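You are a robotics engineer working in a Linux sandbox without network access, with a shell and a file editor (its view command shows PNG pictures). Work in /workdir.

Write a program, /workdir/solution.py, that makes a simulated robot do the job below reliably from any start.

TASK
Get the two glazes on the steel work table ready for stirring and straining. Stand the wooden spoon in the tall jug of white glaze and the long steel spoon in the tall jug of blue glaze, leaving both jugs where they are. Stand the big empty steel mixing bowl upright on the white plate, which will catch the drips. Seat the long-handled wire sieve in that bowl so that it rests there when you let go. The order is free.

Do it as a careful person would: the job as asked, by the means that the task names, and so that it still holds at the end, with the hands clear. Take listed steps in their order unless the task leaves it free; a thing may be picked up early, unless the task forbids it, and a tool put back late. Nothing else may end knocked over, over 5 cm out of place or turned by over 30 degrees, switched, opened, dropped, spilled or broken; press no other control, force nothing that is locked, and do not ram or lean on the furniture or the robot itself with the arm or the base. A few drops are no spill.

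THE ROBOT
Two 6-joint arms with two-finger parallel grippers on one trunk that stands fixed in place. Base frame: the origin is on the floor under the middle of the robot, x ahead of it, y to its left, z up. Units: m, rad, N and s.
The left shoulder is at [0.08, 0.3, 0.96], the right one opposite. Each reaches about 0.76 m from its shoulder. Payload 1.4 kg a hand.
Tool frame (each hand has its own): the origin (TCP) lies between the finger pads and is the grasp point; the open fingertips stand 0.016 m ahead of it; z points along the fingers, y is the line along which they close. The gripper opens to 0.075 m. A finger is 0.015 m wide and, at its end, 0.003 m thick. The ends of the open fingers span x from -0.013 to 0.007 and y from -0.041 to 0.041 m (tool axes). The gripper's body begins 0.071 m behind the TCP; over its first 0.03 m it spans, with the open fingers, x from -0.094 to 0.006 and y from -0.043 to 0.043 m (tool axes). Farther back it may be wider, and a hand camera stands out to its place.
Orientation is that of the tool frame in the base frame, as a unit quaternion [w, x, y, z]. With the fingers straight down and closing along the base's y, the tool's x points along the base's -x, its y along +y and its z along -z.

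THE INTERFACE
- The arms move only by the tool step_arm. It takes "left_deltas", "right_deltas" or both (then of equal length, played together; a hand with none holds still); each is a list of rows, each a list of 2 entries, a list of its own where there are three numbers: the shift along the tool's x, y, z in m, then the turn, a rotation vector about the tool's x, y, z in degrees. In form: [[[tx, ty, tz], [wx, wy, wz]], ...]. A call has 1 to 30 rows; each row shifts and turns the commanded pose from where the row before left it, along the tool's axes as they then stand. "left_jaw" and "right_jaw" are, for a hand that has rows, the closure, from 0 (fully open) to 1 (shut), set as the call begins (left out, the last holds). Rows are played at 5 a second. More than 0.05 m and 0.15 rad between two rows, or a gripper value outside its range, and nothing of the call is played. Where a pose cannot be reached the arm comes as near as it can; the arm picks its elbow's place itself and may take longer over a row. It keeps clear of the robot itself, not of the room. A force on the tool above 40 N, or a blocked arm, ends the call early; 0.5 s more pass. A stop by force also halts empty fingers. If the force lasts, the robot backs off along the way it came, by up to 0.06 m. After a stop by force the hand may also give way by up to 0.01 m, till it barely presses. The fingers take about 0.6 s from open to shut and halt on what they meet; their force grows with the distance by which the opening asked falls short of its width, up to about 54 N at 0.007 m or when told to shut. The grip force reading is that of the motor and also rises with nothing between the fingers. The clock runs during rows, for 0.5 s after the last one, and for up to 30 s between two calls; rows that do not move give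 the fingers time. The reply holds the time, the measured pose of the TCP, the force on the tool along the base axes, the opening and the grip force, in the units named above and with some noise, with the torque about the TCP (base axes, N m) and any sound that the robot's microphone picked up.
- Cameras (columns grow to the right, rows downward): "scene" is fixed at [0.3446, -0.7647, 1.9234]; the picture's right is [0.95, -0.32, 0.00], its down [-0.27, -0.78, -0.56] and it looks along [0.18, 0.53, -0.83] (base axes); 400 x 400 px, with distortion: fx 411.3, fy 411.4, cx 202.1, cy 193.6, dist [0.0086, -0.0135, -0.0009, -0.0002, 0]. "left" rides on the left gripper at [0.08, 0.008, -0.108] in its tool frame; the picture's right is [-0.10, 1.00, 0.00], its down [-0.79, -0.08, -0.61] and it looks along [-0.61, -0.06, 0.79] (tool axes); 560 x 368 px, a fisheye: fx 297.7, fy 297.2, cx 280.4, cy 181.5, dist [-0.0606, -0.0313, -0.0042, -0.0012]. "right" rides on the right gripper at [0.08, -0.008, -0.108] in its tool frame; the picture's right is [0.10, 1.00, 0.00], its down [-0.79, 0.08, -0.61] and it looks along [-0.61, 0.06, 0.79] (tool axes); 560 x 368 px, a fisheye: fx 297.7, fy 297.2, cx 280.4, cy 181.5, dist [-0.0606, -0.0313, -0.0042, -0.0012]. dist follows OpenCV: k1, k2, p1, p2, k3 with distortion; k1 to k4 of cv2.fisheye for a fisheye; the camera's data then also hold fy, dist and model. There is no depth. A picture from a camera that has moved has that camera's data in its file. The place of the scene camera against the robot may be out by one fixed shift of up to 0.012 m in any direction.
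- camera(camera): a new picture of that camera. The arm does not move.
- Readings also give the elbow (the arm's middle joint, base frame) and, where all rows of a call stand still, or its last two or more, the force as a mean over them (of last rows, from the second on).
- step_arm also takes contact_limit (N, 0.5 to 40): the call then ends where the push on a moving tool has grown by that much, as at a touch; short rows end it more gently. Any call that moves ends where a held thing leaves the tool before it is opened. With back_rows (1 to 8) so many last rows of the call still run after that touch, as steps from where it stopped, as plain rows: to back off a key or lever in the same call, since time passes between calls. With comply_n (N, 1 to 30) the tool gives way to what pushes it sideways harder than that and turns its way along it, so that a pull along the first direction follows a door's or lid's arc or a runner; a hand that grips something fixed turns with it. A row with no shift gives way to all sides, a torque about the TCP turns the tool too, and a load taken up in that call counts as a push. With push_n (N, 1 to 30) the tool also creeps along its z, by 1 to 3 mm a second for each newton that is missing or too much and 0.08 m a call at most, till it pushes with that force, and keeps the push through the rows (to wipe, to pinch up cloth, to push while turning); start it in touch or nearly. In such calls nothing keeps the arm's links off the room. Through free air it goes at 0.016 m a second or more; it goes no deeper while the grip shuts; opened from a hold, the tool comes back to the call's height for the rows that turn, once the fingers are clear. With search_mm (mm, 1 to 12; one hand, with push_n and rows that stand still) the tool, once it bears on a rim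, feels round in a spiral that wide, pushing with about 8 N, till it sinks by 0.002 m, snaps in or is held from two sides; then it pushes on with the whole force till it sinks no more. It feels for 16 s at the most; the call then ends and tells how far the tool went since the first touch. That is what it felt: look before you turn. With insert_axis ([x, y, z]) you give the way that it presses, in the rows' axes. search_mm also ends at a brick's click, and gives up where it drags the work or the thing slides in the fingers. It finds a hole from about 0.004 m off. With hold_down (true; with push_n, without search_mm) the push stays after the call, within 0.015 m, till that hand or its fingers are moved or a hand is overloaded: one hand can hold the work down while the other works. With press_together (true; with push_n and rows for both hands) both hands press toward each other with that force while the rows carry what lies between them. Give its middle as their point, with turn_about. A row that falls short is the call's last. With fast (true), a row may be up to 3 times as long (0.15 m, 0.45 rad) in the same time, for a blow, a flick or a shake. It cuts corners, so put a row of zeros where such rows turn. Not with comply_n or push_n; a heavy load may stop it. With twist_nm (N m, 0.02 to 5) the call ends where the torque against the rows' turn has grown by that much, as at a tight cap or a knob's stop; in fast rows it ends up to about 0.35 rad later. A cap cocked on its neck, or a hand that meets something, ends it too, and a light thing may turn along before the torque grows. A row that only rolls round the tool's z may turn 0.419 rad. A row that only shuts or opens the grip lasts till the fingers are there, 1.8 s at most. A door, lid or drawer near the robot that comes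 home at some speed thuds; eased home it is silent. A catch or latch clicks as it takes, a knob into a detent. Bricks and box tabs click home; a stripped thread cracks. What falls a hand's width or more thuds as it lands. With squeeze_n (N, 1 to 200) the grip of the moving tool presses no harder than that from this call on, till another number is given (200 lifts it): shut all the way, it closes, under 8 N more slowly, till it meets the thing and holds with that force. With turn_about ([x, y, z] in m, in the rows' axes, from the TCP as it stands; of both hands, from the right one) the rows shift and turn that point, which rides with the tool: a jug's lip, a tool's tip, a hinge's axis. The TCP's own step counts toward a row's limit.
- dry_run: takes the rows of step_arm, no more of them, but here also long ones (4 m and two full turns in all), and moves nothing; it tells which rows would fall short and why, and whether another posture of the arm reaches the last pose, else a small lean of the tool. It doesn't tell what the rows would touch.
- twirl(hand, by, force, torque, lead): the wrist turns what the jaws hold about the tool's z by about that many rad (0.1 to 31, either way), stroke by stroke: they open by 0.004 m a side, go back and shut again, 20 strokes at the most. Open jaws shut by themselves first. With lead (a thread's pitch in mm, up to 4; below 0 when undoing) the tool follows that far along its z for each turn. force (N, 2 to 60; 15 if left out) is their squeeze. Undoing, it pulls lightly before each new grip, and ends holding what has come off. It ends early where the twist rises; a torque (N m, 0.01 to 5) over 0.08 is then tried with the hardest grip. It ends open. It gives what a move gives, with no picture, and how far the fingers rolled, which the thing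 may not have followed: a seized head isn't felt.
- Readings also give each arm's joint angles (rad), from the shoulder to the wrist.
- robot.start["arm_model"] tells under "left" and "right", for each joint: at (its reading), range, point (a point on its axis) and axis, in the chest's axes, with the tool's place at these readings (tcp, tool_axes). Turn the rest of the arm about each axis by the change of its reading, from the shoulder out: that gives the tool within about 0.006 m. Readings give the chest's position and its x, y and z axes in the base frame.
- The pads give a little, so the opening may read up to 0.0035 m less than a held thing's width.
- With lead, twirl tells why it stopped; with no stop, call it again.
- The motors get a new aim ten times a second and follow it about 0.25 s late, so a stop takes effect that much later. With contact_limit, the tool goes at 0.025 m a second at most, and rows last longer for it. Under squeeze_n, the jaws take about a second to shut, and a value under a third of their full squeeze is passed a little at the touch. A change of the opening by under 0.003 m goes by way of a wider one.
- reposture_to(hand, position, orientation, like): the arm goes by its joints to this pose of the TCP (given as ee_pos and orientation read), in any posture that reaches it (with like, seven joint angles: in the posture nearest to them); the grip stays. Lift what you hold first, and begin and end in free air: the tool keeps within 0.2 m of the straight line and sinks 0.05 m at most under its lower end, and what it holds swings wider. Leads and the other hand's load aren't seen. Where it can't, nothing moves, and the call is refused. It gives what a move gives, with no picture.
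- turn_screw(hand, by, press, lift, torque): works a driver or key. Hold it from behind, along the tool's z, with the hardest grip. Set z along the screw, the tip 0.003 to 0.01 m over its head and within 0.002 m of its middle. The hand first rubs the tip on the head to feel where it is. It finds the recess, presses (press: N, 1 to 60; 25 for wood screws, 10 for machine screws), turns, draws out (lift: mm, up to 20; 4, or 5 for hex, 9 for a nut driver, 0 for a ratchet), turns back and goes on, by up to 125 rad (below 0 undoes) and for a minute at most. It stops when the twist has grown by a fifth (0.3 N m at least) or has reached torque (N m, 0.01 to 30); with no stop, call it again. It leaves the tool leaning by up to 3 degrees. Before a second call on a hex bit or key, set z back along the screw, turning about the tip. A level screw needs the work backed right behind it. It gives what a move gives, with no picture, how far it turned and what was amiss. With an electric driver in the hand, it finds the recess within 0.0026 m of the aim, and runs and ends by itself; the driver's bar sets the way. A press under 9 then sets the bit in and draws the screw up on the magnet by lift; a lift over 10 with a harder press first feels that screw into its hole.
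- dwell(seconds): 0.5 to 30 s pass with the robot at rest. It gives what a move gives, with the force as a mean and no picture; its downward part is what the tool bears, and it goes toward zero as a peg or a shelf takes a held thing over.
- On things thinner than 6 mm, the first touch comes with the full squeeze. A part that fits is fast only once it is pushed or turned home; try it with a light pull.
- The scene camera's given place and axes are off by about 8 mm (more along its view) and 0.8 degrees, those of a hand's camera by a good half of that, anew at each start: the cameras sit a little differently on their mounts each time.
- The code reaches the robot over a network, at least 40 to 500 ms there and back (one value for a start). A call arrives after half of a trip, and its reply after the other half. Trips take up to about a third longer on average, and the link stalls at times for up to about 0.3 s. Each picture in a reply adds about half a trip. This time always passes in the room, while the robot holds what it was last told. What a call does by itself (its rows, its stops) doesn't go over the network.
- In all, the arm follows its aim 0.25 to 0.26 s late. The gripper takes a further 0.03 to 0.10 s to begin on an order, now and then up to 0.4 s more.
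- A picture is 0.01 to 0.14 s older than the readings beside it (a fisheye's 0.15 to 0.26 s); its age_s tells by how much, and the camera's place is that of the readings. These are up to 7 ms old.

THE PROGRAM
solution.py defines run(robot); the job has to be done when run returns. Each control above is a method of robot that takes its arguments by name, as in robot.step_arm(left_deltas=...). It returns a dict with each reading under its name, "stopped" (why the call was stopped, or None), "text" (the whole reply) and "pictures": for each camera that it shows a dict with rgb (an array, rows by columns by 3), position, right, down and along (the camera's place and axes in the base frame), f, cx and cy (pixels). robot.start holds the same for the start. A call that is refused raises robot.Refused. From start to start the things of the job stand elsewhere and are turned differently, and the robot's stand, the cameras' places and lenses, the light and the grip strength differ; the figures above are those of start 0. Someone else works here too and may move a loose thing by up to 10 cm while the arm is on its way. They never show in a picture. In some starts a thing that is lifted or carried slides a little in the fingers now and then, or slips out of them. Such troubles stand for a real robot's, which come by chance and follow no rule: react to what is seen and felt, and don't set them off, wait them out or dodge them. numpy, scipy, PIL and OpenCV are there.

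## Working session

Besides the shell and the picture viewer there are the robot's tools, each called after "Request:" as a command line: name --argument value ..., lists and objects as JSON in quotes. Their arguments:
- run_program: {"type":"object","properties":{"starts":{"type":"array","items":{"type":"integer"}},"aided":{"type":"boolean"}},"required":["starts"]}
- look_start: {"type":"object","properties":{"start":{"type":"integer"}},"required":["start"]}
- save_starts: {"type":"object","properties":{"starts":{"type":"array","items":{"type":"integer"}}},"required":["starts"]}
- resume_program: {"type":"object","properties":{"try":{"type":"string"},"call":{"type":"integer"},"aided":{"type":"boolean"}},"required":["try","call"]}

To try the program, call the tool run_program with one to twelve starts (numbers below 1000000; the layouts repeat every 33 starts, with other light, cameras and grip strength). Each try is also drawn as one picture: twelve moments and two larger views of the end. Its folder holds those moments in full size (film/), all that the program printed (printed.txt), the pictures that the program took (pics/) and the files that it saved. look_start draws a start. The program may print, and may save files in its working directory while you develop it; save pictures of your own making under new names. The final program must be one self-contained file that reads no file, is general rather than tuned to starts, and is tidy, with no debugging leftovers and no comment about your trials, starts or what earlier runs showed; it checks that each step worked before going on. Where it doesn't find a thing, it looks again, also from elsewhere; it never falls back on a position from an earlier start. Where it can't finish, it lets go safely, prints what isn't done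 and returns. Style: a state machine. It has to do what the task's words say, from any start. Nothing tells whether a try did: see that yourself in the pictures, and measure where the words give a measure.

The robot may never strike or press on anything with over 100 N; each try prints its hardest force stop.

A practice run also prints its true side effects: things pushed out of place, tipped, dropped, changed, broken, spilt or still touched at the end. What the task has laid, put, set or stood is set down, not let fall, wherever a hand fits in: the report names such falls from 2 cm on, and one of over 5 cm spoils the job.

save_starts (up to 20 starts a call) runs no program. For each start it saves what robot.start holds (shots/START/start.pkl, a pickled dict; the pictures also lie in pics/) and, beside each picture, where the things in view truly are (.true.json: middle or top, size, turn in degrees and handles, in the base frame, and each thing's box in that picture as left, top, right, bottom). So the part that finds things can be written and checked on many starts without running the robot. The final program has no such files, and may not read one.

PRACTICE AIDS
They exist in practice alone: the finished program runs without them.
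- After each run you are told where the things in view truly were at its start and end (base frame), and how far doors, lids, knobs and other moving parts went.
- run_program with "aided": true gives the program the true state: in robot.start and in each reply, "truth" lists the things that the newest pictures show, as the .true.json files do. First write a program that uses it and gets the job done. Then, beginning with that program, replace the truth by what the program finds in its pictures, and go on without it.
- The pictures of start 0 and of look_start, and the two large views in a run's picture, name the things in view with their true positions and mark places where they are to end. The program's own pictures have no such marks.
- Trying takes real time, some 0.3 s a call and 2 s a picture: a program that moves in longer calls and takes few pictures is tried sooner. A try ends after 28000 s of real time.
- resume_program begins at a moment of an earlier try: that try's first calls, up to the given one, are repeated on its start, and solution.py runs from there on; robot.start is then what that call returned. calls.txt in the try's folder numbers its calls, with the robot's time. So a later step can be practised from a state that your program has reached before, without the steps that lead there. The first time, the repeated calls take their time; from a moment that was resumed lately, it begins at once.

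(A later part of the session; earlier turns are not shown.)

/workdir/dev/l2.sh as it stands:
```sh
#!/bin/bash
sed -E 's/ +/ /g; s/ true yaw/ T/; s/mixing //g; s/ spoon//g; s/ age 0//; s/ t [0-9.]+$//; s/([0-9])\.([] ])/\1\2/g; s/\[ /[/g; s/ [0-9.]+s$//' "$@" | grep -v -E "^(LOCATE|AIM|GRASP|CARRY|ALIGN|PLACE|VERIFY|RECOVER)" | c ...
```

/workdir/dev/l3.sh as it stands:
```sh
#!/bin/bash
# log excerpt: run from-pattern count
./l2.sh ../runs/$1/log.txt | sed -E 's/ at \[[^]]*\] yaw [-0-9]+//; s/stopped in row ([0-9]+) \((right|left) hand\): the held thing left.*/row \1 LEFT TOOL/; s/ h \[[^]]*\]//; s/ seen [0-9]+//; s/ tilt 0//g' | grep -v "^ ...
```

```bash
cd /workdir/dev; for f in ../runs/01[3467]*/log.txt; do awk -v f=$(basename $(dirname $f)) '/^(CARRY|ALIGN|PLACE|TURN) /{st=$1; nm=$2; c0=$(NF-2)} /left the tool/&&/STOP/{print f,st,nm,"call+"($2-c0),"row",$6} /PRINT.*slipped/{print f,st,nm,"slipped"}' $f; done; ./l3.sh 017_start88 "APPROACH sieve" 3; grep -m1 "search sieve" ../runs/017_start88/log.txt | cut -c1-120; for s in 82 126; do ./l3.sh 017_start$s "APPROACH bowl" 22 | grep -v -E "recheck|grip 0.05"; done; for f in ../runs/01[467]*/log.txt; do grep -E "held mixing" $f | head -2 | sed -E 's/.*turn (\[[^]]*\]) open ([0-9.]+).*true yaw.*tilt ([0-9]+).*/\2 t\3/' | tr '\n' ' '; grep -m1 "plan right" $f | sed -E 's/ +/ /g' | cut -c19-90; done
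```

```text
013_start2 CARRY wooden call+2 row 8
014_start38 CARRY steel call+1 row 11
016_start98 CARRY wooden call+1 row 13
017_start126 CARRY steel call+5 row 15
017_start126 CARRY sieve slipped
017_start66 ALIGN mixing slipped
017_start66 CARRY wooden call+1 row 13
017_start66 CARRY wooden slipped
017_start66 CARRY steel call+1 row 13
017_start67 CARRY steel slipped
017_start79 CARRY steel call+5 row 11
017_start82 CARRY mixing call+1 row 13
017_start82 ALIGN steel call+4 row 6
017_start88 CARRY steel call+1 row 13
017_start88 CARRY steel slipped
017_start89 CARRY steel call+5 row 9
017_start97 CARRY steel call+5 row 24
APPROACH sieve call 378
PRINT APPROACH: no way to take hold of the sieve
 grip 0.036 -> 0.0362 call 379
  search sieve True 0.61 at [0.465 0.461 0.9  ] yaw 87 tilt 0 ERR [-8.  0.  1.] h [-10.   0.   0.] true yaw 86 tilt 0 ag
APPROACH bowl call 46
 plan right direct [-0.121 0 0.108] [0.2 -0.26 -0.94] [-10 34 46 84 -11 -96]
 grip 0.0 -> 0.0132 call 59
 STOP 60 row 13 LEFT TOOL
 search bowl True 0.93 ERR [-6 -5 1] T 88
APPROACH bowl call 76
 plan right direct [-0.121 0 0.108] [0.2 -0.26 -0.94] [-9 32 48 84 -11 -95]
 grip 0.0 -> 0.0136 call 86
 held bowl 0.56 shift [-6 -1 1] turn [2 4 -3] open 0.0136 tilt 9 ERR [-2 -3 -5] T 92 tilt 11
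 over change inf [47 43 28 90 -8 -105]
 held bowl 0.49 shift [0 -1 4] turn [-0 3 -1] open 0.0132 tilt 14 ERR [-4 -1 -4] T 155 tilt 16
 over change 0.08 [46 45 24 94 -4 -105]
 search bowl True 0.87 ERR [-4 -2 1] T 152
APPROACH wooden call 114
 plan right direct [-0.101 0 0.018] [-0.17 -0 -0.98] [-33 41 48 84 -6 61]
APPROACH bowl call 46
 plan right direct [-0.121 0 0.108] [0.2 -0.26 -0.94] [-18 41 35 86 -11 -107]
 grip 0.0 -> 0.0166 call 58
 held bowl 0.39 shift [0 -3 -2] turn [5 -2 1] open 0.0166 tilt 10 ERR [1 -6 8] T 4 tilt 10
 over change inf [52 26 58 84 -16 -102]
 held bowl 0.51 shift [-4 6 -2] turn [-10 4 -11] open 0.0078 tilt 8 ERR [-7 -0 12] T 67 tilt 7
 over change 0.10 [49 24 58 78 -10 -101]
 search bowl True 0.70 ERR [-10 -2 1] T 65
APPROACH wooden call 86
 plan right direct [-0.101 0 0.018] [-0.17 -0 -0.98] [-40 38 52 81 -9 52]
 grip 0.0 -> 0.0112 call 97
 held wooden 0.21 shift [-3 -0 -2] turn [0 1 -1] open 0.0112 tilt 12 ERR [-1 -3 6] T 90 tilt 19
 over change inf [-21 -21 133 -50 51 23]
 held wooden 0.47 shift [-5 2 2] turn [-0 -3 -2] open 0.0112 tilt 119 ERR [0 3 9] T -15 tilt 116
 over change 0.11 [-22 -22 132 -44 53 23]
0.0061 t3 0.0057 t11  [-0.105 0.06 0.108] [ 0.3 0.12 -0.94] [-20. 31. 50. 82. 13. 102.] 0.1s
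0.006 t6 0.006 t3  [-0.093 0.078 0.108] [ 0.61 0.53 -0.6 ] [-17. 36. 48. 59. 45. -57.] 0.1
0.0156 t21 0.0156 t14  [-0.121 0. 0.108] [ 0.2 -0.26 -0.94] [ -17. 41. 34. 87. -13. -106.] 0.0
0.015 t10  [-0.06 0.105 0.108] [ 0.8 0.34 -0.49] [ 5. 16. 87. 14. 16. -23.] 0.2s
0.0161 t12 0.0157 t12  [-0.105 0.06 0.108] [ 0.3 0.12 -0.94] [-20. 35. 45. 84. 13. 100.] 1.2s
0.0167 t14  [-0.121 0. 0.108] [ 0.2 -0.26 -0.94] [ -18. 41. 35. 87. -12. -107.] 0.2
0.0151 t14  [-0.114 0.041 0.108] [ 0.2 -0.07 -0.98] [-27. 26. 54. 84. 2. 82.] 0.2s
0.0127 t10 0.0165 t14  [0. 0.121 0.108] [ 0.87 -0.1 -0.49] [ 14. 33. 62. 24. -18. -3.] 0.4s
0.0166 t10 0.0078 t7  [-0.121 0. 0.108] [ 0.2 -0.26 -0.94] [ -18. 41. 35. 86. -11. -107.] 0.2
0.0132 t8 0.013 t6  [-0.06 0.105 0.108] [ 0.8 0.34 -0.49] [ 5. 16. 88. 14. 16. -22.] 0.7s
0.0048 t21 0.0036 t5  [-0.105 0.06 0.108] [ 0.45 0.44 -0.78] [-17. 33. 46. 79. 34. -78.] 0.2s
0.0075 t5 0.0065 t4  [-0.105 0.06 0.108] [ 0.52 0.7 -0.49] [-16. 34. 54. 58. 54. -68.] 0.2s
0.0158 t11 0.0056 t4  [-0.105 0.06 0.108] [ 0.3 0.12 -0.94] [-20. 31. 51. 81. 13. 103.] 0.2s
0.0129 t8 0.0129 t6  [-0.093 0.078 0.108] [ 0.61 0.53 -0.6 ] [-18. 36. 49. 58. 45. -56.] 0.3
0.0063 t6 0.0063 t6  [-0.093 0.078 0.108] [ 0.61 0.53 -0.6 ] [-11. 18. 75. 47. 38. -56.] 0.3
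0.0136 t11 0.0132 t16  [-0.121 0. 0.108] [ 0.2 -0.26 -0.94] [-10. 34. 46. 84. -11. -96.] 0.2s
0.0061 t10 0.0058 t4  [-0.093 0.078 0.108] [ 0.64 0.6 -0.49] [-14. 21. 73. 45. 47. -49.] 0.2s
0.0133 t4 0.0133 t10  [-0.121 0. 0.108] [ 0.2 -0.26 -0.94] [ -9. 31. 50. 82. -13. -102.] 0.2s
0.0072 t3 0.0072 t5  [-0.105 0.06 0.108] [ 0.48 0.54 -0.69] [-19. 32. 49. 77. 40. -75.] 0.2s
0.0133 t13 0.0133 t9  [-0.105 0.06 0.108] [ 0.48 0.54 -0.69] [-20. 32. 50. 76. 44. -72.] 0.2s
```

```bash
cd /workdir/dev; wc -l *.py; cat mkd.sh; cat core.py; cat job.py
```

```text
    20 a.py
    74 a1.py
    91 a2.py
    13 aid.py
   149 arm.py
    36 arm0.py
     8 b.py
    22 b_re.py
    18 b_seat.py
    25 b_stand.py
    59 ba.py
    48 ba2.py
    15 c.py
    38 cam.py
    20 common.py
   154 core.py
    20 d.py
    92 dbg.py
    63 dv.py
     4 e.py
    13 e1.py
    20 e2.py
    15 e3.py
    33 e4.py
    19 e5.py
   139 eyes.py
    33 f.py
    34 f2.py
    40 g.py
    22 g2.py
    26 g3.py
    29 g4.py
    15 h.py
    18 h1.py
    15 h2.py
    13 h3.py
    15 h4.py
     9 h5.py
     8 h6.py
     8 i.py
    22 j.py
   302 job.py
    20 k.py
    55 kin.py
    15 l.py
    41 lib.py
    45 lib0.py
    12 mm.py
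     6 mont.py
   159 outl.py
    18 p1.py
    12 p2.py
    15 p3.py
    23 p4.py
   212 plan.py
    19 probe_dry.py
    23 r1.py
    24 r2.py
     7 s1.py
   145 shapes.py
    10 t.py
     2 t1.py
    15 t2.py
    26 t3.py
    24 t3b.py
    10 t4.py
    18 t5.py
    25 v1.py
    15 v2.py
    12 v3.py
    17 v4.py
    18 v5.py
    16 v6.py
    17 v7.py
   160 vis.py
   150 vis0.py
  3203 total
#!/bin/bash
cd /workdir/dev; ./mk.sh core.py shapes.py vis.py outl.py eyes.py arm.py plan.py job.py "$@"
import collections
import copy
import dataclasses
import enum
import itertools

import cv2
import numpy as np
from scipy.spatial.transform import Rotation

UP = np.array([0.0, 0.0, 1.0])
TABLE = 0.90
OPEN = 0.075
HOVER = 0.12


def rot(vector):
    return Rotation.from_rotvec(np.reshape(vector, (-1, 3))).as_matrix().reshape(*np.shape(vector), 3)


def rotvec(matrix):
    return Rotation.from_matrix(matrix).as_rotvec()


def unit(v):
    return v / (np.linalg.norm(v, axis=-1, keepdims=True) + 1e-12)


def dot(a, b):
    return np.sum(a * b, axis=-1)


def heading(angle):
    angle = np.asarray(angle, float)
    return np.stack([np.cos(angle), np.sin(angle), np.zeros_like(angle)], -1)


def bearing(v):
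    return np.arctan2(v[..., 1], v[..., 0])


def pose(position, axes):
    position, axes = np.asarray(position, float), np.asarray(axes, float)
    out = np.zeros(np.broadcast_shapes(position.shape[:-1], axes.shape[:-2]) + (4, 4))
    out[..., :3, :3], out[..., :3, 3], out[..., 3, 3] = axes, position, 1.0
    return out


def apply(frame, points):
    return points @ np.swapaxes(frame[..., :3, :3], -1, -2) + frame[..., None, :3, 3]


def shifted(frame, by):
    out = np.array(frame)
    out[..., :3, 3] += by
    return out


def blend(a, b, t):
    turn = rotvec(a[:3, :3].T @ b[:3, :3])
    return pose(a[:3, 3] + np.outer(t, b[:3, 3] - a[:3, 3]), a[:3, :3] @ rot(np.outer(t, turn)))


def camera_pose(picture):
    axes = np.column_stack([picture["right"], picture["down"], picture["along"]])
    return pose(picture["position"], rot(rotvec(axes)))


class Kinematics:
    """A posture is (azimuth, lean, bend, wrist, swing, roll), shoulder to hand."""

    def __init__(self, start, hand):
        model, used = start["arm_model"][hand], [0, 1, 3, 4, 5, 6]
        points = np.array(model["point"])[used] + start["chest position"]
        axes = np.array(model["axis"])[used]
        self.home = pose(np.add(model["tcp"], start["chest position"]),
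                         rot(rotvec(np.transpose(model["tool_axes"]))))
        along = np.linalg.lstsq(np.column_stack([axes[4], -axes[5]]), points[5] - points[4], rcond=None)[0]
        centre = points[4] + along[0] * axes[4]
        self.base = np.array([points[0, 0], points[0, 1], points[1, 2]])
        self.links = np.linalg.norm(np.diff([self.base, *points[1:4], centre], axis=0), axis=1)
        self.reach = self.home[:3, :3].T @ (self.home[:3, 3] - centre)
        side = np.sign(axes[0, 2])
        signs = np.array([side, 1, 1, 1, -side, side])
        ends = (np.array(model["range"])[used].T - np.array(model["at"])[used]) * signs
        self.low, self.high = np.sort(ends, axis=0) + self.inverse(self.home)[0]

    @staticmethod
    def tool_axes(azimuth, pitch, swing, roll):
        out, pitch, swing, roll = heading(azimuth), *(np.asarray(a)[..., None] for a in (pitch, swing, roll))
        z = np.cos(swing) * (np.sin(pitch) * out - np.cos(pitch) * UP) + np.sin(swing) * np.cross(UP, out)
        x0 = -np.cos(pitch) * out - np.sin(pitch) * UP
        x = np.cos(roll) * x0 + np.sin(roll) * np.cross(z, x0)
        return np.stack([x, np.cross(z, x), z], -1)

    def joints(self, q):
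        """Shoulder, elbow, wrist and the point where the hand swings."""
        out = heading(q[..., 0])[..., None, :]
        angles = np.cumsum(q[..., 1:4], -1)[..., None]
        steps = self.links[1:, None] * (np.sin(angles) * out + np.cos(angles) * UP)
        return self.base + np.cumsum(np.concatenate([self.links[0] * out, steps], -2), -2)

    def forward(self, q):
        axes = self.tool_axes(q[..., 0], np.pi - q[..., 1:4].sum(-1), q[..., 4], q[..., 5])
        return pose(self.joints(q)[..., 3, :] + axes @ self.reach, axes)

    def inverse(self, frame):
        """The posture for a pose, and the reach that is left over (m)."""
        offset, upper, fore, short = self.links
        centre = frame[..., :3, 3] - frame[..., :3, :3] @ self.reach - self.base
        azimuth = bearing(centre)
        out, x, z = heading(azimuth), frame[..., :3, 0], frame[..., :3, 2]
        pitch = np.arctan2(dot(z, out), -z[..., 2])
        swing = np.arcsin(np.clip(dot(z, np.cross(UP, out)), -1, 1))
        ahead = dot(centre, out) - offset - short * np.sin(pitch)
        above = centre[..., 2] + short * np.cos(pitch)
        span = np.hypot(ahead, above)
        bend = np.arccos(np.clip((span ** 2 - upper ** 2 - fore ** 2) / (2 * upper * fore), -1, 1))
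        lean = np.arctan2(ahead, above) - np.arctan2(fore * np.sin(bend), upper + fore * np.cos(bend))
        x0 = -np.cos(pitch)[..., None] * out - np.sin(pitch)[..., None] * UP
        roll = np.arctan2(dot(np.cross(x0, x), z), dot(x0, x))
        q = np.stack([azimuth, lean, bend, np.pi - pitch - lean - bend, swing, roll], -1)
        return q, upper + fore - span

    def aim(self, azimuth, radius, height, pitch, swing, roll):
        """The pose with the TCP at this place round the base; angles in degrees."""
        azimuth, *angles = np.radians([azimuth, pitch, swing, roll])
        aside = (self.tool_axes(0.0, *angles) @ self.reach)[1]
        place = self.base * [1, 1, 0] + radius * heading(azimuth) + height * UP
        return pose(place, self.tool_axes(azimuth - np.arcsin(aside / radius), *angles))


def maximise(score, start, spread, rounds=8, count=120):
    """Cross-entropy search; score takes many parameter rows at once."""
    random = np.random.default_rng(0)
    mean, cover = np.array(start, float), np.diag(np.square(spread))
    for _ in range(rounds):
        rows = np.vstack([mean, random.multivariate_normal(mean, cover, count)])
        best = rows[np.argsort(-score(rows))[:count // 6]]
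        cover = 0.75 * (best - mean).T @ (best - mean) / len(best) + 0.15 * cover
        mean = best.mean(0)
    return mean


def grid(*values):
    return [a.ravel() for a in np.meshgrid(*values, indexing="ij")]


def turned(axis, degrees):
    return pose(np.zeros(3), rot(np.radians(degrees)[..., None] * np.eye(3)[axis]))


def moved(x, y, z):
    return pose(np.stack(np.broadcast_arrays(x, y, z), -1), np.eye(3))


class State(enum.Enum):
    SURVEY = enum.auto()
    CHOOSE = enum.auto()
    LOCATE = enum.auto()
    APPROACH = enum.auto()
    AIM = enum.auto()
    GRASP = enum.auto()
    TURN = enum.auto()
    CARRY = enum.auto()
    ALIGN = enum.auto()
    PLACE = enum.auto()
    VERIFY = enum.auto()
    RECOVER = enum.auto()
    REVIEW = enum.auto()
    FINISH = enum.auto()
    END = enum.auto()


NARROW = 0.004
HELD = {BOWL: (0.003, 0.025), WOODEN: (0.006, 0.02), STEEL: (0.0007, 0.02), SIEVE: (0.014, 0.033)}
SWEEP = {"right": (-55, -30, -5, 20, 45), "left": (50, 25, 0, -28)}
MOST_TRIES = 8


class Job:
    """The state machine. Each state is a method that returns the next state or raises Setback."""

    def __init__(self, robot):
        self.arms, self.room = [Arm(robot, "right"), Arm(robot, "left")], Room()
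        self.arms[0].other, self.arms[1].other = self.arms[::-1]
        self.eyes = Eyes(robot, self.arms, self.room)
        self.tries, self.queried, self.reviewed = collections.Counter(), {}, False
        self.arm, self.name, self.way, self.grasp, self.placing = self.arms[0], None, None, None, None
        self.trail = []

    def run(self):
        state = State.SURVEY
        while state is not State.END:
            try:
                state = getattr(self, "on_" + state.name.lower())()
            except Setback as why:
                print(f"{state.name}: {why}")
                state = State.END if state is State.FINISH else State.CHOOSE if state is State.RECOVER else State.RECOVER
        for name, target in TARGET.items():
            if not self.room.settled(name):
                print(f"Not done: the {name} is not seen {'on' if target == PLATE else 'in'} the {target}.")

    def on_survey(self):
        for arm in self.arms:
            up = arm.solve(shifted(arm.home, UP * max(0.0, 1.0 - arm.home[2, 3])))[0]
            self.move(arm, [up, arm.raised(up, 0.1), arm.inverse(arm.aim(45 * np.sign(arm.base[1]), 0.26, 1.2, 50, 0, 0))[0]], opening=NARROW)
        views = []
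        for arm in self.arms:
            own = self.sweep(arm, SWEEP[arm.hand])
            arm.calibrate(own)
            views += own
        missing = [name for name in SURE if not self.eyes.search(name, views)]
        views.append(self.eyes.align())
        for name in missing:
            self.eyes.search(name, views)
        self.eyes.search_bottles(views)
        return State.CHOOSE

    def on_choose(self):
        left = [name for name in TARGET if not self.room.settled(name) and self.tries[name] < MOST_TRIES
                and (name != SIEVE or self.room.settled(BOWL))]
        if not left:
            return State.FINISH if self.reviewed else State.REVIEW
        self.name = min(left, key=lambda name: self.tries[name] // (MOST_TRIES // 2))
        self.tries[self.name] += 1
        return State.LOCATE

    def on_locate(self):
        for name in (BLUE, WHITE, TARGET[self.name], self.name):
            if name not in self.room.things or name in self.room.doubtful:
                self.find(name)
        if self.room.settled(self.name) or (self.name == SIEVE and not self.room.settled(BOWL)):
            return State.CHOOSE
        return State.APPROACH

    def on_approach(self):
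        self.arm, self.way, self.grasp = self.plan()
        self.go(self.arm, self.arm.raised(self.picking(), HOVER), self.way.opening)
        return State.AIM

    def on_aim(self):
        arm, name = self.arm, self.name
        for height in (HOVER, HOVER / 2):
            self.move(arm, [arm.trimmed(arm.raised(self.picking(), height))], 0.015)
            arm.settle(arm.raised(self.picking(), height), 0.004)
            self.room.place(name, self.confirm(name, [self.eyes.look(arm), self.eyes.look()]))
        return State.GRASP

    def on_grasp(self):
        arm, name, q = self.arm, self.name, self.picking()
        arm.settle(arm.raised(q, HOVER / 2))
        self.move(arm, [arm.trimmed(arm.raised(q, 0.02))], 0.015)
        arm.follow([arm.trimmed(arm.raised(q, -0.012 * (name in LENGTH)))], 0.006)
        if self.way.target is None and name == SIEVE:
            arm.grip(0.034)
            return State.TURN
        arm.grip(0.0)
        if not HELD[name][0] < arm.reading("opening") < HELD[name][1]:
            raise Setback(f"the fingers have not shut on the {name}")
        return State.CARRY if self.way.target else State.TURN

    def on_turn(self):
        arm, name, room = self.arm, self.name, self.room
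        goal = best_placing(arm, room, name, self.way, self.grasp)[2]
        if goal is None:
            raise Setback(f"no room to turn the {name}")
        height = 0.004 if name == SIEVE else 0.018
        path = arm.solve(blend(room.things[name], goal, np.linspace(0, 1, 7)) @ self.grasp)[0]
        stop = arm.follow([*arm.raised(path, height), path[-1]], 0.012)
        room.place(name, arm.tool() @ np.linalg.inv(self.grasp) if stop else goal)
        room.doubtful.add(name)
        self.let_go(0.08)
        return State.CHOOSE

    def on_carry(self):
        arm, name = self.arm, self.name
        self.trail = [self.picking()]
        self.room.doubtful.add(name)
        self.carry([arm.raised(arm.aimed(), HOVER)], 0.012)
        grasp = self.eyes.held(arm, name, self.grasp, self.views_of_load())
        self.grasp, self.placing = self.grasp if grasp is None else grasp, None
        self.bring_over()
        return State.ALIGN

    def on_align(self):
        arm, name = self.arm, self.name
        for _ in range(3):
            views = self.views_of_load()
            grasp = self.eyes.held(arm, name, self.grasp, views)
            if grasp is None:
                raise Setback(f"the {name} is not seen in the hand")
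            self.grasp = grasp
            load = apply(arm.tool(), held_balls(name, grasp)[:, :3])
            self.confirm(TARGET[name], [view.without([load]) for view in views])
            if self.bring_over() < 0.1:
                break
        return State.PLACE

    def on_place(self):
        arm, name, q = self.arm, self.name, self.placing
        arm.settle(self.way.raised(arm, q, self.way.drop), 0.004)
        self.carry([arm.trimmed(self.way.raised(arm, q, 0.035))], 0.02)
        self.room.place(name, arm.tool_at(q) @ np.linalg.inv(self.grasp))
        if not arm.follow([arm.trimmed(q)], 0.006) and name != SIEVE:
            arm.follow([arm.raised(q, -0.008)], 0.006)
        self.let_go(0.14 if name in LENGTH else 0.08)
        return State.VERIFY

    def on_verify(self):
        self.room.doubtful.add(self.name)
        self.eyes.check(self.name, self.look_at(TARGET[self.name], (-12, 12)))
        return State.CHOOSE

    def on_recover(self):
        arm = self.arm
        if self.trail and arm.reading("opening") > HELD[self.name][0]:
            self.put_back()
        if self.name in self.room.things:
            self.room.doubtful.add(self.name)
        self.let_go(max(TABLE + 0.25 - arm.tool()[2, 3], 0.01) / 2)
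        return State.CHOOSE

    def on_review(self):
        self.reviewed = True
        settled = [name for name in TARGET if self.room.settled(name)]
        views = self.look_at(BLUE, (-25, 0, 25)) if settled else []
        for name in settled:
            self.eyes.check(name, views)
        return State.CHOOSE

    def on_finish(self):
        for arm in self.arms:
            self.go(arm, arm.parked)
        return State.END

    def plan(self):
        """The arm, the handling and the grasp for the present thing; it is turned first where that is easier."""
        room, name = self.room, self.name
        for arm in self.by_nearness(name):
            way = handling(room, name)
            cost, grasp = best_grasp(arm, room, name, way)
            if cost > 2.5 and name != BOWL and room.things[name][2, 2] > 0.98:
                turning = turning_handling(arm, room, name, way)
                turning_cost, turning_grasp = best_grasp(arm, room, name, turning)
                if turning_cost + self.tries[name] < cost:
                    way, grasp = turning, turning_grasp
            if grasp is not None:
                return arm, way, grasp
        raise Setback(f"no way to take hold of the {name}")

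    def confirm(self, name, views):
        """The thing's frame. Where it seems to have been moved it is sought anew, but only once for each place."""
        last, frame = self.room.things[name], self.eyes.recheck(name, views)
        if frame is None and np.linalg.norm(last[:3, 3] - self.queried.get(name, np.inf)) > 0.012:
            self.queried[name] = last[:3, 3]
            self.room.doubtful.add(name)
            raise Setback(f"the {name} is not where it was")
        return last if frame is None else frame

    def picking(self):
        return self.arm.solve(self.room.things[self.name] @ self.grasp)[0]

    def views_of_load(self):
        return self.eyes.watch() + ([] if self.name == BOWL else [self.eyes.look(self.arm)])

    def bring_over(self):
        """Carries the thing to above its target. Returns by how much the plan for setting it down has changed."""
        arm, name, before = self.arm, self.name, self.placing
        self.placing = best_placing(arm, self.room, name, handling(self.room, name, True), self.grasp, before)[1]
        if self.placing is None:
            raise Setback(f"no way to set the {name} down as it is held")
        change = np.inf if before is None else abs(self.placing - before).max()
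        if change >= 0.1:
            arm.load = held_balls(name, self.grasp)
            arm.load[:, 3] += 0.12 * np.linalg.norm(arm.load[:, :3], axis=1)
            level = None if name in LENGTH else self.grasp[2, :3]
            self.carry(route(arm, self.room, self.way.raised(arm, self.placing, self.way.drop + 0.03), (name,), level), 0.03)
        return change

    def carry(self, postures, step):
        self.trail += list(postures)
        self.move(self.arm, postures, step)
        if self.arm.reading("opening") < HELD[self.name][0]:
            raise Setback(f"the {self.name} has slipped out")

    def put_back(self):
        """Takes the held thing back the way it came, going on after a stop, and lowers it to where it lay."""
        arm, (start, *way) = self.arm, self.trail
        for _ in range(5):
            nearest = np.linalg.norm(way - arm.posture(), axis=1).argmin()
            if not arm.follow(way[nearest::-1], 0.025):
                break
        arm.follow([start], 0.01)

    def let_go(self, rise):
        arm = self.arm
        arm.load, self.trail = np.zeros((0, 4)), []
        arm.grip(self.way.opening if self.way else NARROW)
        arm.follow([arm.raised(arm.posture(), rise)], 0.015)

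    def find(self, name):
        """Looks for the thing where it was last, then round that place, then over the whole table."""
        room, target = self.room, self.room.things.get(TARGET.get(name))
        rounds = [((-12, 12), 0.16), ((-35, -18, 0, 18, 35), 0.35)] if name in room.things else []
        for offsets, within in rounds + [(None, np.inf)]:
            views = self.look_at(name, offsets)
            if self.eyes.search(name, views, within):
                return
            if target is not None and (offsets is None or np.linalg.norm((room.things[name] - target)[:2, 3]) < 0.15):
                self.eyes.check(name, views)
                if room.settled(name):
                    return
        room.things.pop(name, None)
        self.tries[self.name] += 2
        raise Setback(f"the {name} is nowhere to be seen")

    def look_at(self, name, offsets):
        """Views of a thing's place from these azimuths beside it; without offsets, of the whole table."""
        if offsets is None:
            views = [view for arm in self.arms for view in self.sweep(arm, np.add(SWEEP[arm.hand], 8))]
        else:
            arm = self.by_nearness(name)[0]
            views = self.sweep(arm, np.degrees(bearing(self.room.things[name][:3, 3] - arm.base)) + offsets)
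        return views + self.eyes.watch()

    def sweep(self, arm, azimuths):
        """Views from above with the camera on either side of the hand. The arm ends parked."""
        poses = [arm.aim(azimuth, 0.41, 1.28, 62, -18, -110) for azimuth in azimuths]
        poses.append(arm.aim(azimuths[-1], 0.3, 1.25, 50, 0, 0))
        poses += [arm.aim(azimuth, 0.41, 1.28, 62, 18, 110) for azimuth in azimuths[::-1]]
        views = []
        for frame in poses:
            self.go(arm, arm.inverse(frame)[0], NARROW)
            views.append(self.eyes.look(arm))
        self.go(arm, arm.parked)
        return views

    def by_nearness(self, name):
        return sorted(self.arms, key=lambda arm: np.linalg.norm(self.room.things[name][:3, 3] - arm.base))

    def go(self, arm, posture, opening=None):
        """Takes an empty hand to the posture, with the other arm out of the way."""
        if not arm.other.is_parked():
            self.move(arm.other, route(arm.other, self.room, arm.other.parked))
        self.arm = arm
        self.move(arm, route(arm, self.room, posture), opening=opening)

    def move(self, arm, postures, step=0.04, **options):
        stop = arm.follow(postures, step, **options)
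        if stop:
            raise Setback(stop)


def run(robot):
    Job(robot).run()
```

```bash
cd /workdir/dev; cat shapes.py; cat arm.py
```

```text
def box_corners(xs, ys, zs):
    return np.array(list(itertools.product(xs, ys, zs)), float)


def chain(points):
    points = np.asarray(points, float)
    return np.stack([points[:-1], points[1:]], 1)


def ring(radius, height, count=48):
    return chain(radius * heading(np.linspace(0, 2 * np.pi, count + 1)) + height * UP)


def balls_along(a, b, radius, gap=0.02):
    count = int(np.linalg.norm(np.subtract(b, a)) / gap) + 2
    return np.linspace(np.append(a, radius), np.append(b, radius), count)


def signed_corner(a, b):
    return np.hypot(np.maximum(a, 0), np.maximum(b, 0)) + np.minimum(np.maximum(a, b), 0)


class Shape:
    """A round wall (radius, height pairs) and rods (end, end, radius), standing at the origin."""

    def __init__(self, wall=(), rods=()):
        self.wall, self.rods = np.reshape(wall, (-1, 2)), rods
        rings = [np.insert(ring(r, z, int(r / 0.006) + 1)[:, 0], 3, 0.0, 1) for r, z in wall]
        self.balls = np.vstack(rings + [balls_along(*rod) for rod in rods])
        self.radius = (np.linalg.norm(self.balls[:, :2], axis=1) + self.balls[:, 3]).max()
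        self.top = (self.balls[:, 2] + self.balls[:, 3]).max()

    def distance(self, points, hollow):
        out = np.ones(len(points))
        if len(self.wall):
            beside = np.hypot(points[:, 0], points[:, 1]) - np.interp(points[:, 2], *self.wall.T[::-1])
            out = signed_corner(abs(beside) if hollow else beside, points[:, 2] - self.wall[-1, 1])
        for a, b, radius in self.rods:
            way, offset = np.subtract(b, a), points - a
            along = np.clip(offset @ way / (way @ way), 0, 1)
            out = np.minimum(out, np.linalg.norm(offset - along[:, None] * way, axis=1) - radius)
        return out


def spoon_shape(length, width):
    end = length / 2
    head = [((end - 0.06, y, 0.01), (end - 0.025, y, 0.01), 0.01) for y in (0.01 - width / 2, width / 2 - 0.01)]
    return Shape(rods=[((0.006 - end, 0, 0.008), (end - 0.006, 0, 0.008), 0.006)] + head)


def jug_shape(radius):
    handle = [((-0.096, 0, 0.05), (-0.096, 0, 0.178), 0.01), ((-0.096, 0, 0.178), (-0.07, 0, 0.183), 0.008)]
    return Shape([(radius - 0.01, 0.0), (radius, 0.203)], handle + [((0.066, 0, 0.18), (0.076, 0, 0.198), 0.005)])


BOWL, PLATE, SIEVE = "mixing bowl", "plate", "sieve"
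WOODEN, STEEL, WHITE, BLUE = "wooden spoon", "steel spoon", "white jug", "blue jug"
TARGET = {BOWL: PLATE, WOODEN: WHITE, STEEL: BLUE, SIEVE: BOWL}
LENGTH = {WOODEN: 0.299, STEEL: 0.268}
SHAPES = {
    BOWL: Shape([(0.058, 0.0), (0.097, 0.04), (0.117, 0.085), (0.127, 0.125)]),
    PLATE: Shape([(0.07, 0.0), (0.128, 0.026)]),
    SIEVE: Shape([(0.035, 0.0), (0.072, 0.035), (0.087, 0.085)],
                 [((0.085, y, 0.072), (0.232, y, 0.056), 0.003) for y in (-0.011, 0.011)]
                 + [((-0.108, -0.012, 0.091), (-0.108, 0.012, 0.091), 0.004)]),
    WOODEN: spoon_shape(LENGTH[WOODEN], 0.048),
    STEEL: spoon_shape(LENGTH[STEEL], 0.057),
    WHITE: jug_shape(0.068),
    BLUE: jug_shape(0.065),
}
SEAT = moved(0.045, 0, 0.017) @ turned(1, -23.0)
BOTTLE = Shape([(0.021, 0.0), (0.021, 0.085), (0.014, 0.1), (0.014, 0.116)])


def hand_balls(opening):
    """Balls (x, y, z, radius) that make up the hand, in the tool frame."""
    finger = []
    for z in (0.014, 0.0, -0.015, -0.03, -0.045, -0.06):
        radius = 0.002 + 0.13 * (0.014 - z)
        y, back = opening / 2 + radius, -0.013 - 0.93 * (0.016 - z)
        finger.append(balls_along((0.007 - radius, y, z), (back + radius, y, z), radius, 0.025))
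    finger = np.vstack(finger)
    corners = box_corners((-0.089, 0.001), (-0.038, 0.038), (-0.076,))[[0, 1, 3, 2, 0]]
    body = [balls_along(a, b, 0.005, 0.025)[1:] for a, b in chain(corners)]
    rear = np.insert(box_corners((-0.069, -0.019), (-0.02, 0.02), (-0.096,)), 3, 0.025, 1)
    wrist = balls_along((-0.044, 0, -0.13), (-0.044, 0, -0.19), 0.036, 0.04)
    camera = [*balls_along((0.02, 0, -0.12), (0.06, 0, -0.12), 0.008, 0.025), (0.088, 0, -0.12, 0.023)]
    return np.vstack([finger, finger * [1, -1, 1, 1], *body, rear, wrist, camera])


HAND_BODY = hand_balls(OPEN)[hand_balls(OPEN)[:, 2] < -0.07]


class Room:
    """What is known to stand on the table, and how far points keep clear of it."""

    CLUTTER = 0.15

    def __init__(self):
        self.things, self.doubtful, self.bottles, self.cleared = {}, set(), [], {}

    def place(self, name, frame):
        self.things[name] = frame
        self.doubtful.discard(name)
        self.cleared.setdefault(name, (frame[:2, 3], SHAPES[name].radius + 0.025))

    def resting(self, name, frame):
        """The frame, raised if this is the bowl and it stands on the plate."""
        on_plate = name == BOWL and PLATE in self.things and np.linalg.norm((frame - self.things[PLATE])[:2, 3]) < 0.1
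        return shifted(frame, 0.005 * on_plate * UP)

    def settled(self, name):
        """Whether this thing was last seen where the task wants it."""
        if name in self.doubtful or name not in self.things or TARGET[name] not in self.things:
            return False
        frame, target = self.things[name], self.things[TARGET[name]]
        point, within = {BOWL: (0.0, 0.025), SIEVE: (0.06 * UP, 0.05)}.get(name, ((0.05, 0, 0), 0.065))
        off = apply(frame, np.zeros((1, 3)) + point)[0] - target[:3, 3]
        return np.linalg.norm(off[:2]) < within and (name not in LENGTH or frame[2, 0] < -0.7)

    def front(self):
        """How near to the robot the table surely reaches."""
        return min(self.things[jug][0, 3] for jug in (WHITE, BLUE)) - 0.04

    def clearance(self, points, radii, skip=(), hollow=()):
        """Points are (..., n, 3). Things farther than 0.06 m don't count."""
        flat, radii = points.reshape(-1, 3), np.broadcast_to(radii, points.shape[:-1]).ravel()
        out = np.full(len(flat), 0.06)
        solids = [(SHAPES[n], frame, n in hollow) for n, frame in self.things.items() if n not in skip]
        for shape, frame, empty in solids + [(BOTTLE, frame, False) for frame in self.bottles]:
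            balls, near = apply(frame, shape.balls[:, :3]), np.arange(len(flat))
            for axis in (2, 1, 0):
                low, high = balls[:, axis].min(), balls[:, axis].max()
                near = near[abs(flat[near, axis] - (low + high) / 2) < (high - low) / 2 + 0.07 + radii[near]]
            local = (flat[near] - frame[:3, 3]) @ frame[:3, :3]
            out[near] = np.minimum(out[near], shape.distance(local, empty) - radii[near])
        low = flat[:, 2] - radii - TABLE
        near = np.flatnonzero(low < self.CLUTTER + 0.06)
        back = max([self.things[jug][0, 3] + 0.12 for jug in (WHITE, BLUE) if jug in self.things], default=0.0)
        free = np.max([back - flat[near, 0]] + [radius - np.linalg.norm(flat[near, :2] - centre, axis=1)
                                                for centre, radius in self.cleared.values()], axis=0)
        out[near] = np.minimum(out[near], signed_corner(free - radii[near] + 0.02, low[near] - self.CLUTTER))
        return out.reshape(points.shape[:-1])


class Setback(Exception):
    """A step did not go as planned."""


class Arm(Kinematics):
    """One arm. Postures are what the motors read; tool poses are where the hand truly is."""

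    def __init__(self, robot, hand):
        super().__init__(robot.start, hand)
        self.robot, self.hand, self.reply, self.other = robot, hand, robot.start, None
        self.command, self.jaw = self.home, OPEN
        self.turn_error = np.zeros(4)
        self.mount = self.built_mount = np.linalg.inv(self.home) @ camera_pose(robot.start["pictures"][hand])
        self.load = np.zeros((0, 4))
        side = np.sign(self.base[1])
        self.parked = np.radians([57 * side, -4, 42, 85, -71 * side, 70 * side])

    def reading(self, name):
        return self.reply[f"{self.hand}_{name}"]

    def measured(self):
        return pose(self.reading("ee_pos"), Rotation.from_quat(np.roll(self.reading("orientation"), -1)).as_matrix())

    def posture(self):
        return self.inverse(self.measured())[0]

    def tool_at(self, q):
        out, frame = heading(q[..., 0]), self.forward(q)
        lever = dot(frame[..., :3, 3] - 0.17 * frame[..., :3, 2] - self.joints(q)[..., 2, :], out)
        azimuth, pitch, swing, roll = self.turn_error
        axes = self.tool_axes(q[..., 0] + azimuth, np.pi - q[..., 1:4].sum(-1) + pitch - 0.12 * lever,
                              q[..., 4] + swing, q[..., 5] + roll)
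        return pose(frame[..., :3, 3], axes)

    def tool(self):
        return self.tool_at(self.posture())

    def limbs(self):
        """The ends of the arm's links, from the shoulder to the back of the gripper."""
        return chain([*self.joints(self.posture()), apply(self.tool(), np.array([[-0.044, 0, -0.12]]))[0]])

    def outline(self):
        """Corners of the convex parts of the whole arm."""
        parts = hand_parts(self.reading("opening")) + [box_corners((0.0, 0.11), (-0.02, 0.02), (-0.135, -0.105))]
        cube = box_corners(*[(-0.033, 0.033)] * 3)
        return [apply(self.tool(), part) for part in parts] + [np.vstack([a + cube, b + cube]) for a, b in self.limbs()]

    def rods(self):
        """The arm as an obstacle to the other one."""
        hand = apply(self.tool(), np.array([[0.07, 0, -0.12], [-0.044, 0, -0.1], [0, 0, -0.03]]))
        return Shape(rods=[(a, b, 0.06) for a, b in (*self.limbs(), *chain(hand))])

    def view(self, picture):
        view = View(picture)
        view.posture = self.inverse(view.frame @ np.linalg.inv(self.built_mount))[0]
        view = view.without([apply(self.forward(view.posture), part) for part in hand_parts(self.reading("opening"))], 12)
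        view.frame = self.tool_at(view.posture) @ self.mount
        return view

    def calibrate(self, views):
        """Finds how wrist and camera truly sit, from what the views have in common."""
        matches, postures = feature_matches(views), np.array([view.posture for view in views])

        def cameras(x):
            self.turn_error, self.mount = x[:4], pose(x[4:7], rot(x[7:])) @ self.built_mount
            return self.tool_at(postures) @ self.mount

        spread = np.r_[np.radians([1, 3, 3, 3]), [0.004] * 3, [0.006] * 3]
        best = robust_fit(lambda x: epipolar_errors(cameras(x), matches), np.zeros(10), spread,
                          np.array([20, 12, 6, 3, 1.5, 1]) / 298)
        for view, frame in zip(views, cameras(best)):
            view.frame = frame

    def solve(self, frames):
        """Postures that bring the hand to these poses, and their leeway."""
        q, slack = self.inverse(frames)
        for _ in range(2):
            read, true = self.forward(q), self.tool_at(q)
            axes = read[..., :3, :3] @ np.swapaxes(true[..., :3, :3], -1, -2) @ frames[..., :3, :3]
            q, slack = self.inverse(pose(frames[..., :3, 3] + read[..., :3, 3] - true[..., :3, 3], axes))
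        return q, np.where(slack > 0, self.leeway(q), slack - 1)

    def leeway(self, q):
        """How far a posture is from the joints' ends, from the stretched arm and from the shoulder's axis."""
        radius = dot(self.joints(q)[..., 3, :] - self.base, heading(q[..., 0]))
        return np.min([np.minimum(q - self.low, self.high - q).min(-1), (q[..., 2] - 0.2) / 2, 5 * (radius - 0.04)], 0)

    def raised(self, q, height, elbow=0.0, point=(0.0, 0.0, 0.0)):
        """The posture after the shoulder, and for this share the elbow, have lifted a point of the tool by about so much."""
        levers = dot(apply(self.forward(q), np.array([point])) - self.joints(q)[..., :2, :], heading(q[..., :1]))
        return q - (height * np.array([1 - elbow, elbow]) / np.maximum(levers, 0.1)) @ np.eye(6)[1:3]

    def balls(self, q, opening, load=None):
        """Centres and radii of the balls that make up hand, load and forearm."""
        local = np.vstack([hand_balls(opening), self.load if load is None else load])
        joints = self.joints(q)
        forearm = joints[..., 1:2, :] + np.linspace(0.4, 1, 4)[:, None] * (joints[..., 2:3, :] - joints[..., 1:2, :])
        return np.concatenate([apply(self.tool_at(q), local[:, :3]), forearm], -2), np.r_[local[:, 3], [0.04] * 4]

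    def follow(self, postures, step=0.04, opening=None, rest=1, **options):
        """Moves through the postures, at most step metres a row. Returns why it stopped early, if it did."""
        corners = np.array([self.inverse(self.command)[0], *postures])
        fine = np.vstack([corners[:1]] + [np.linspace(a, b, 13)[1:] for a, b in chain(corners)])
        frames = self.forward(fine)
        moves = np.linalg.inv(frames[:-1]) @ frames[1:]
        effort = np.cumsum([0, *np.maximum(np.linalg.norm(moves[:, :3, 3], axis=1) / step,
                                           np.linalg.norm(rotvec(moves[:, :3, :3]), axis=1) / (3.2 * step))])
        pace = np.ones(int(effort[-1]) + 2)
        pace[[0, -1]] = 0.5
        marks = np.cumsum(pace) / pace.sum() * effort[-1]
        frames = self.forward(np.column_stack([np.interp(marks, effort, joint) for joint in fine.T]))
        frames = np.array([self.command, *frames] + [frames[-1]] * rest)
        moves = np.linalg.inv(frames[:-1]) @ frames[1:]
        rows = np.stack([moves[:, :3, 3], np.degrees(rotvec(moves[:, :3, :3]))], 1).round(6).tolist()
        if opening is not None:
            self.jaw = opening
            options[f"{self.hand}_jaw"] = 1 - opening / OPEN
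        for first in range(0, len(rows), 30):
            self.reply = self.robot.step_arm(**{f"{self.hand}_deltas": rows[first:first + 30]}, **options)
            short = next((key for key in self.reply if "out of reach" in key), None)
            if self.reply["stopped"] or short:
                self.command = self.measured()
                return self.reply["stopped"] or short
        self.command = frames[-1]
        return None

    def aimed(self):
        return self.inverse(self.command)[0]

    def is_parked(self):
        return abs(self.aimed() - self.parked).max() < 0.05

    def trimmed(self, q):
        """What to command so that the joints, trailing as they do now, come to rest at q."""
        lag = np.clip(self.aimed() - self.posture(), -0.16, 0.16)
        return np.clip(q + lag, self.low + 0.01, self.high - 0.01)

    def settle(self, q, within=0.002):
        """Takes out what sag and friction have left between the hand and this posture."""
        for _ in range(3):
            miss = np.linalg.inv(self.forward(q)) @ self.measured()
            if np.linalg.norm(miss[:3, 3]) + 0.06 * np.linalg.norm(rotvec(miss[:3, :3])) < within:
                break
            self.follow([self.trimmed(q)], 0.008)

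    def grip(self, opening):
        return self.follow([self.aimed()], opening=opening, rest=3)
```

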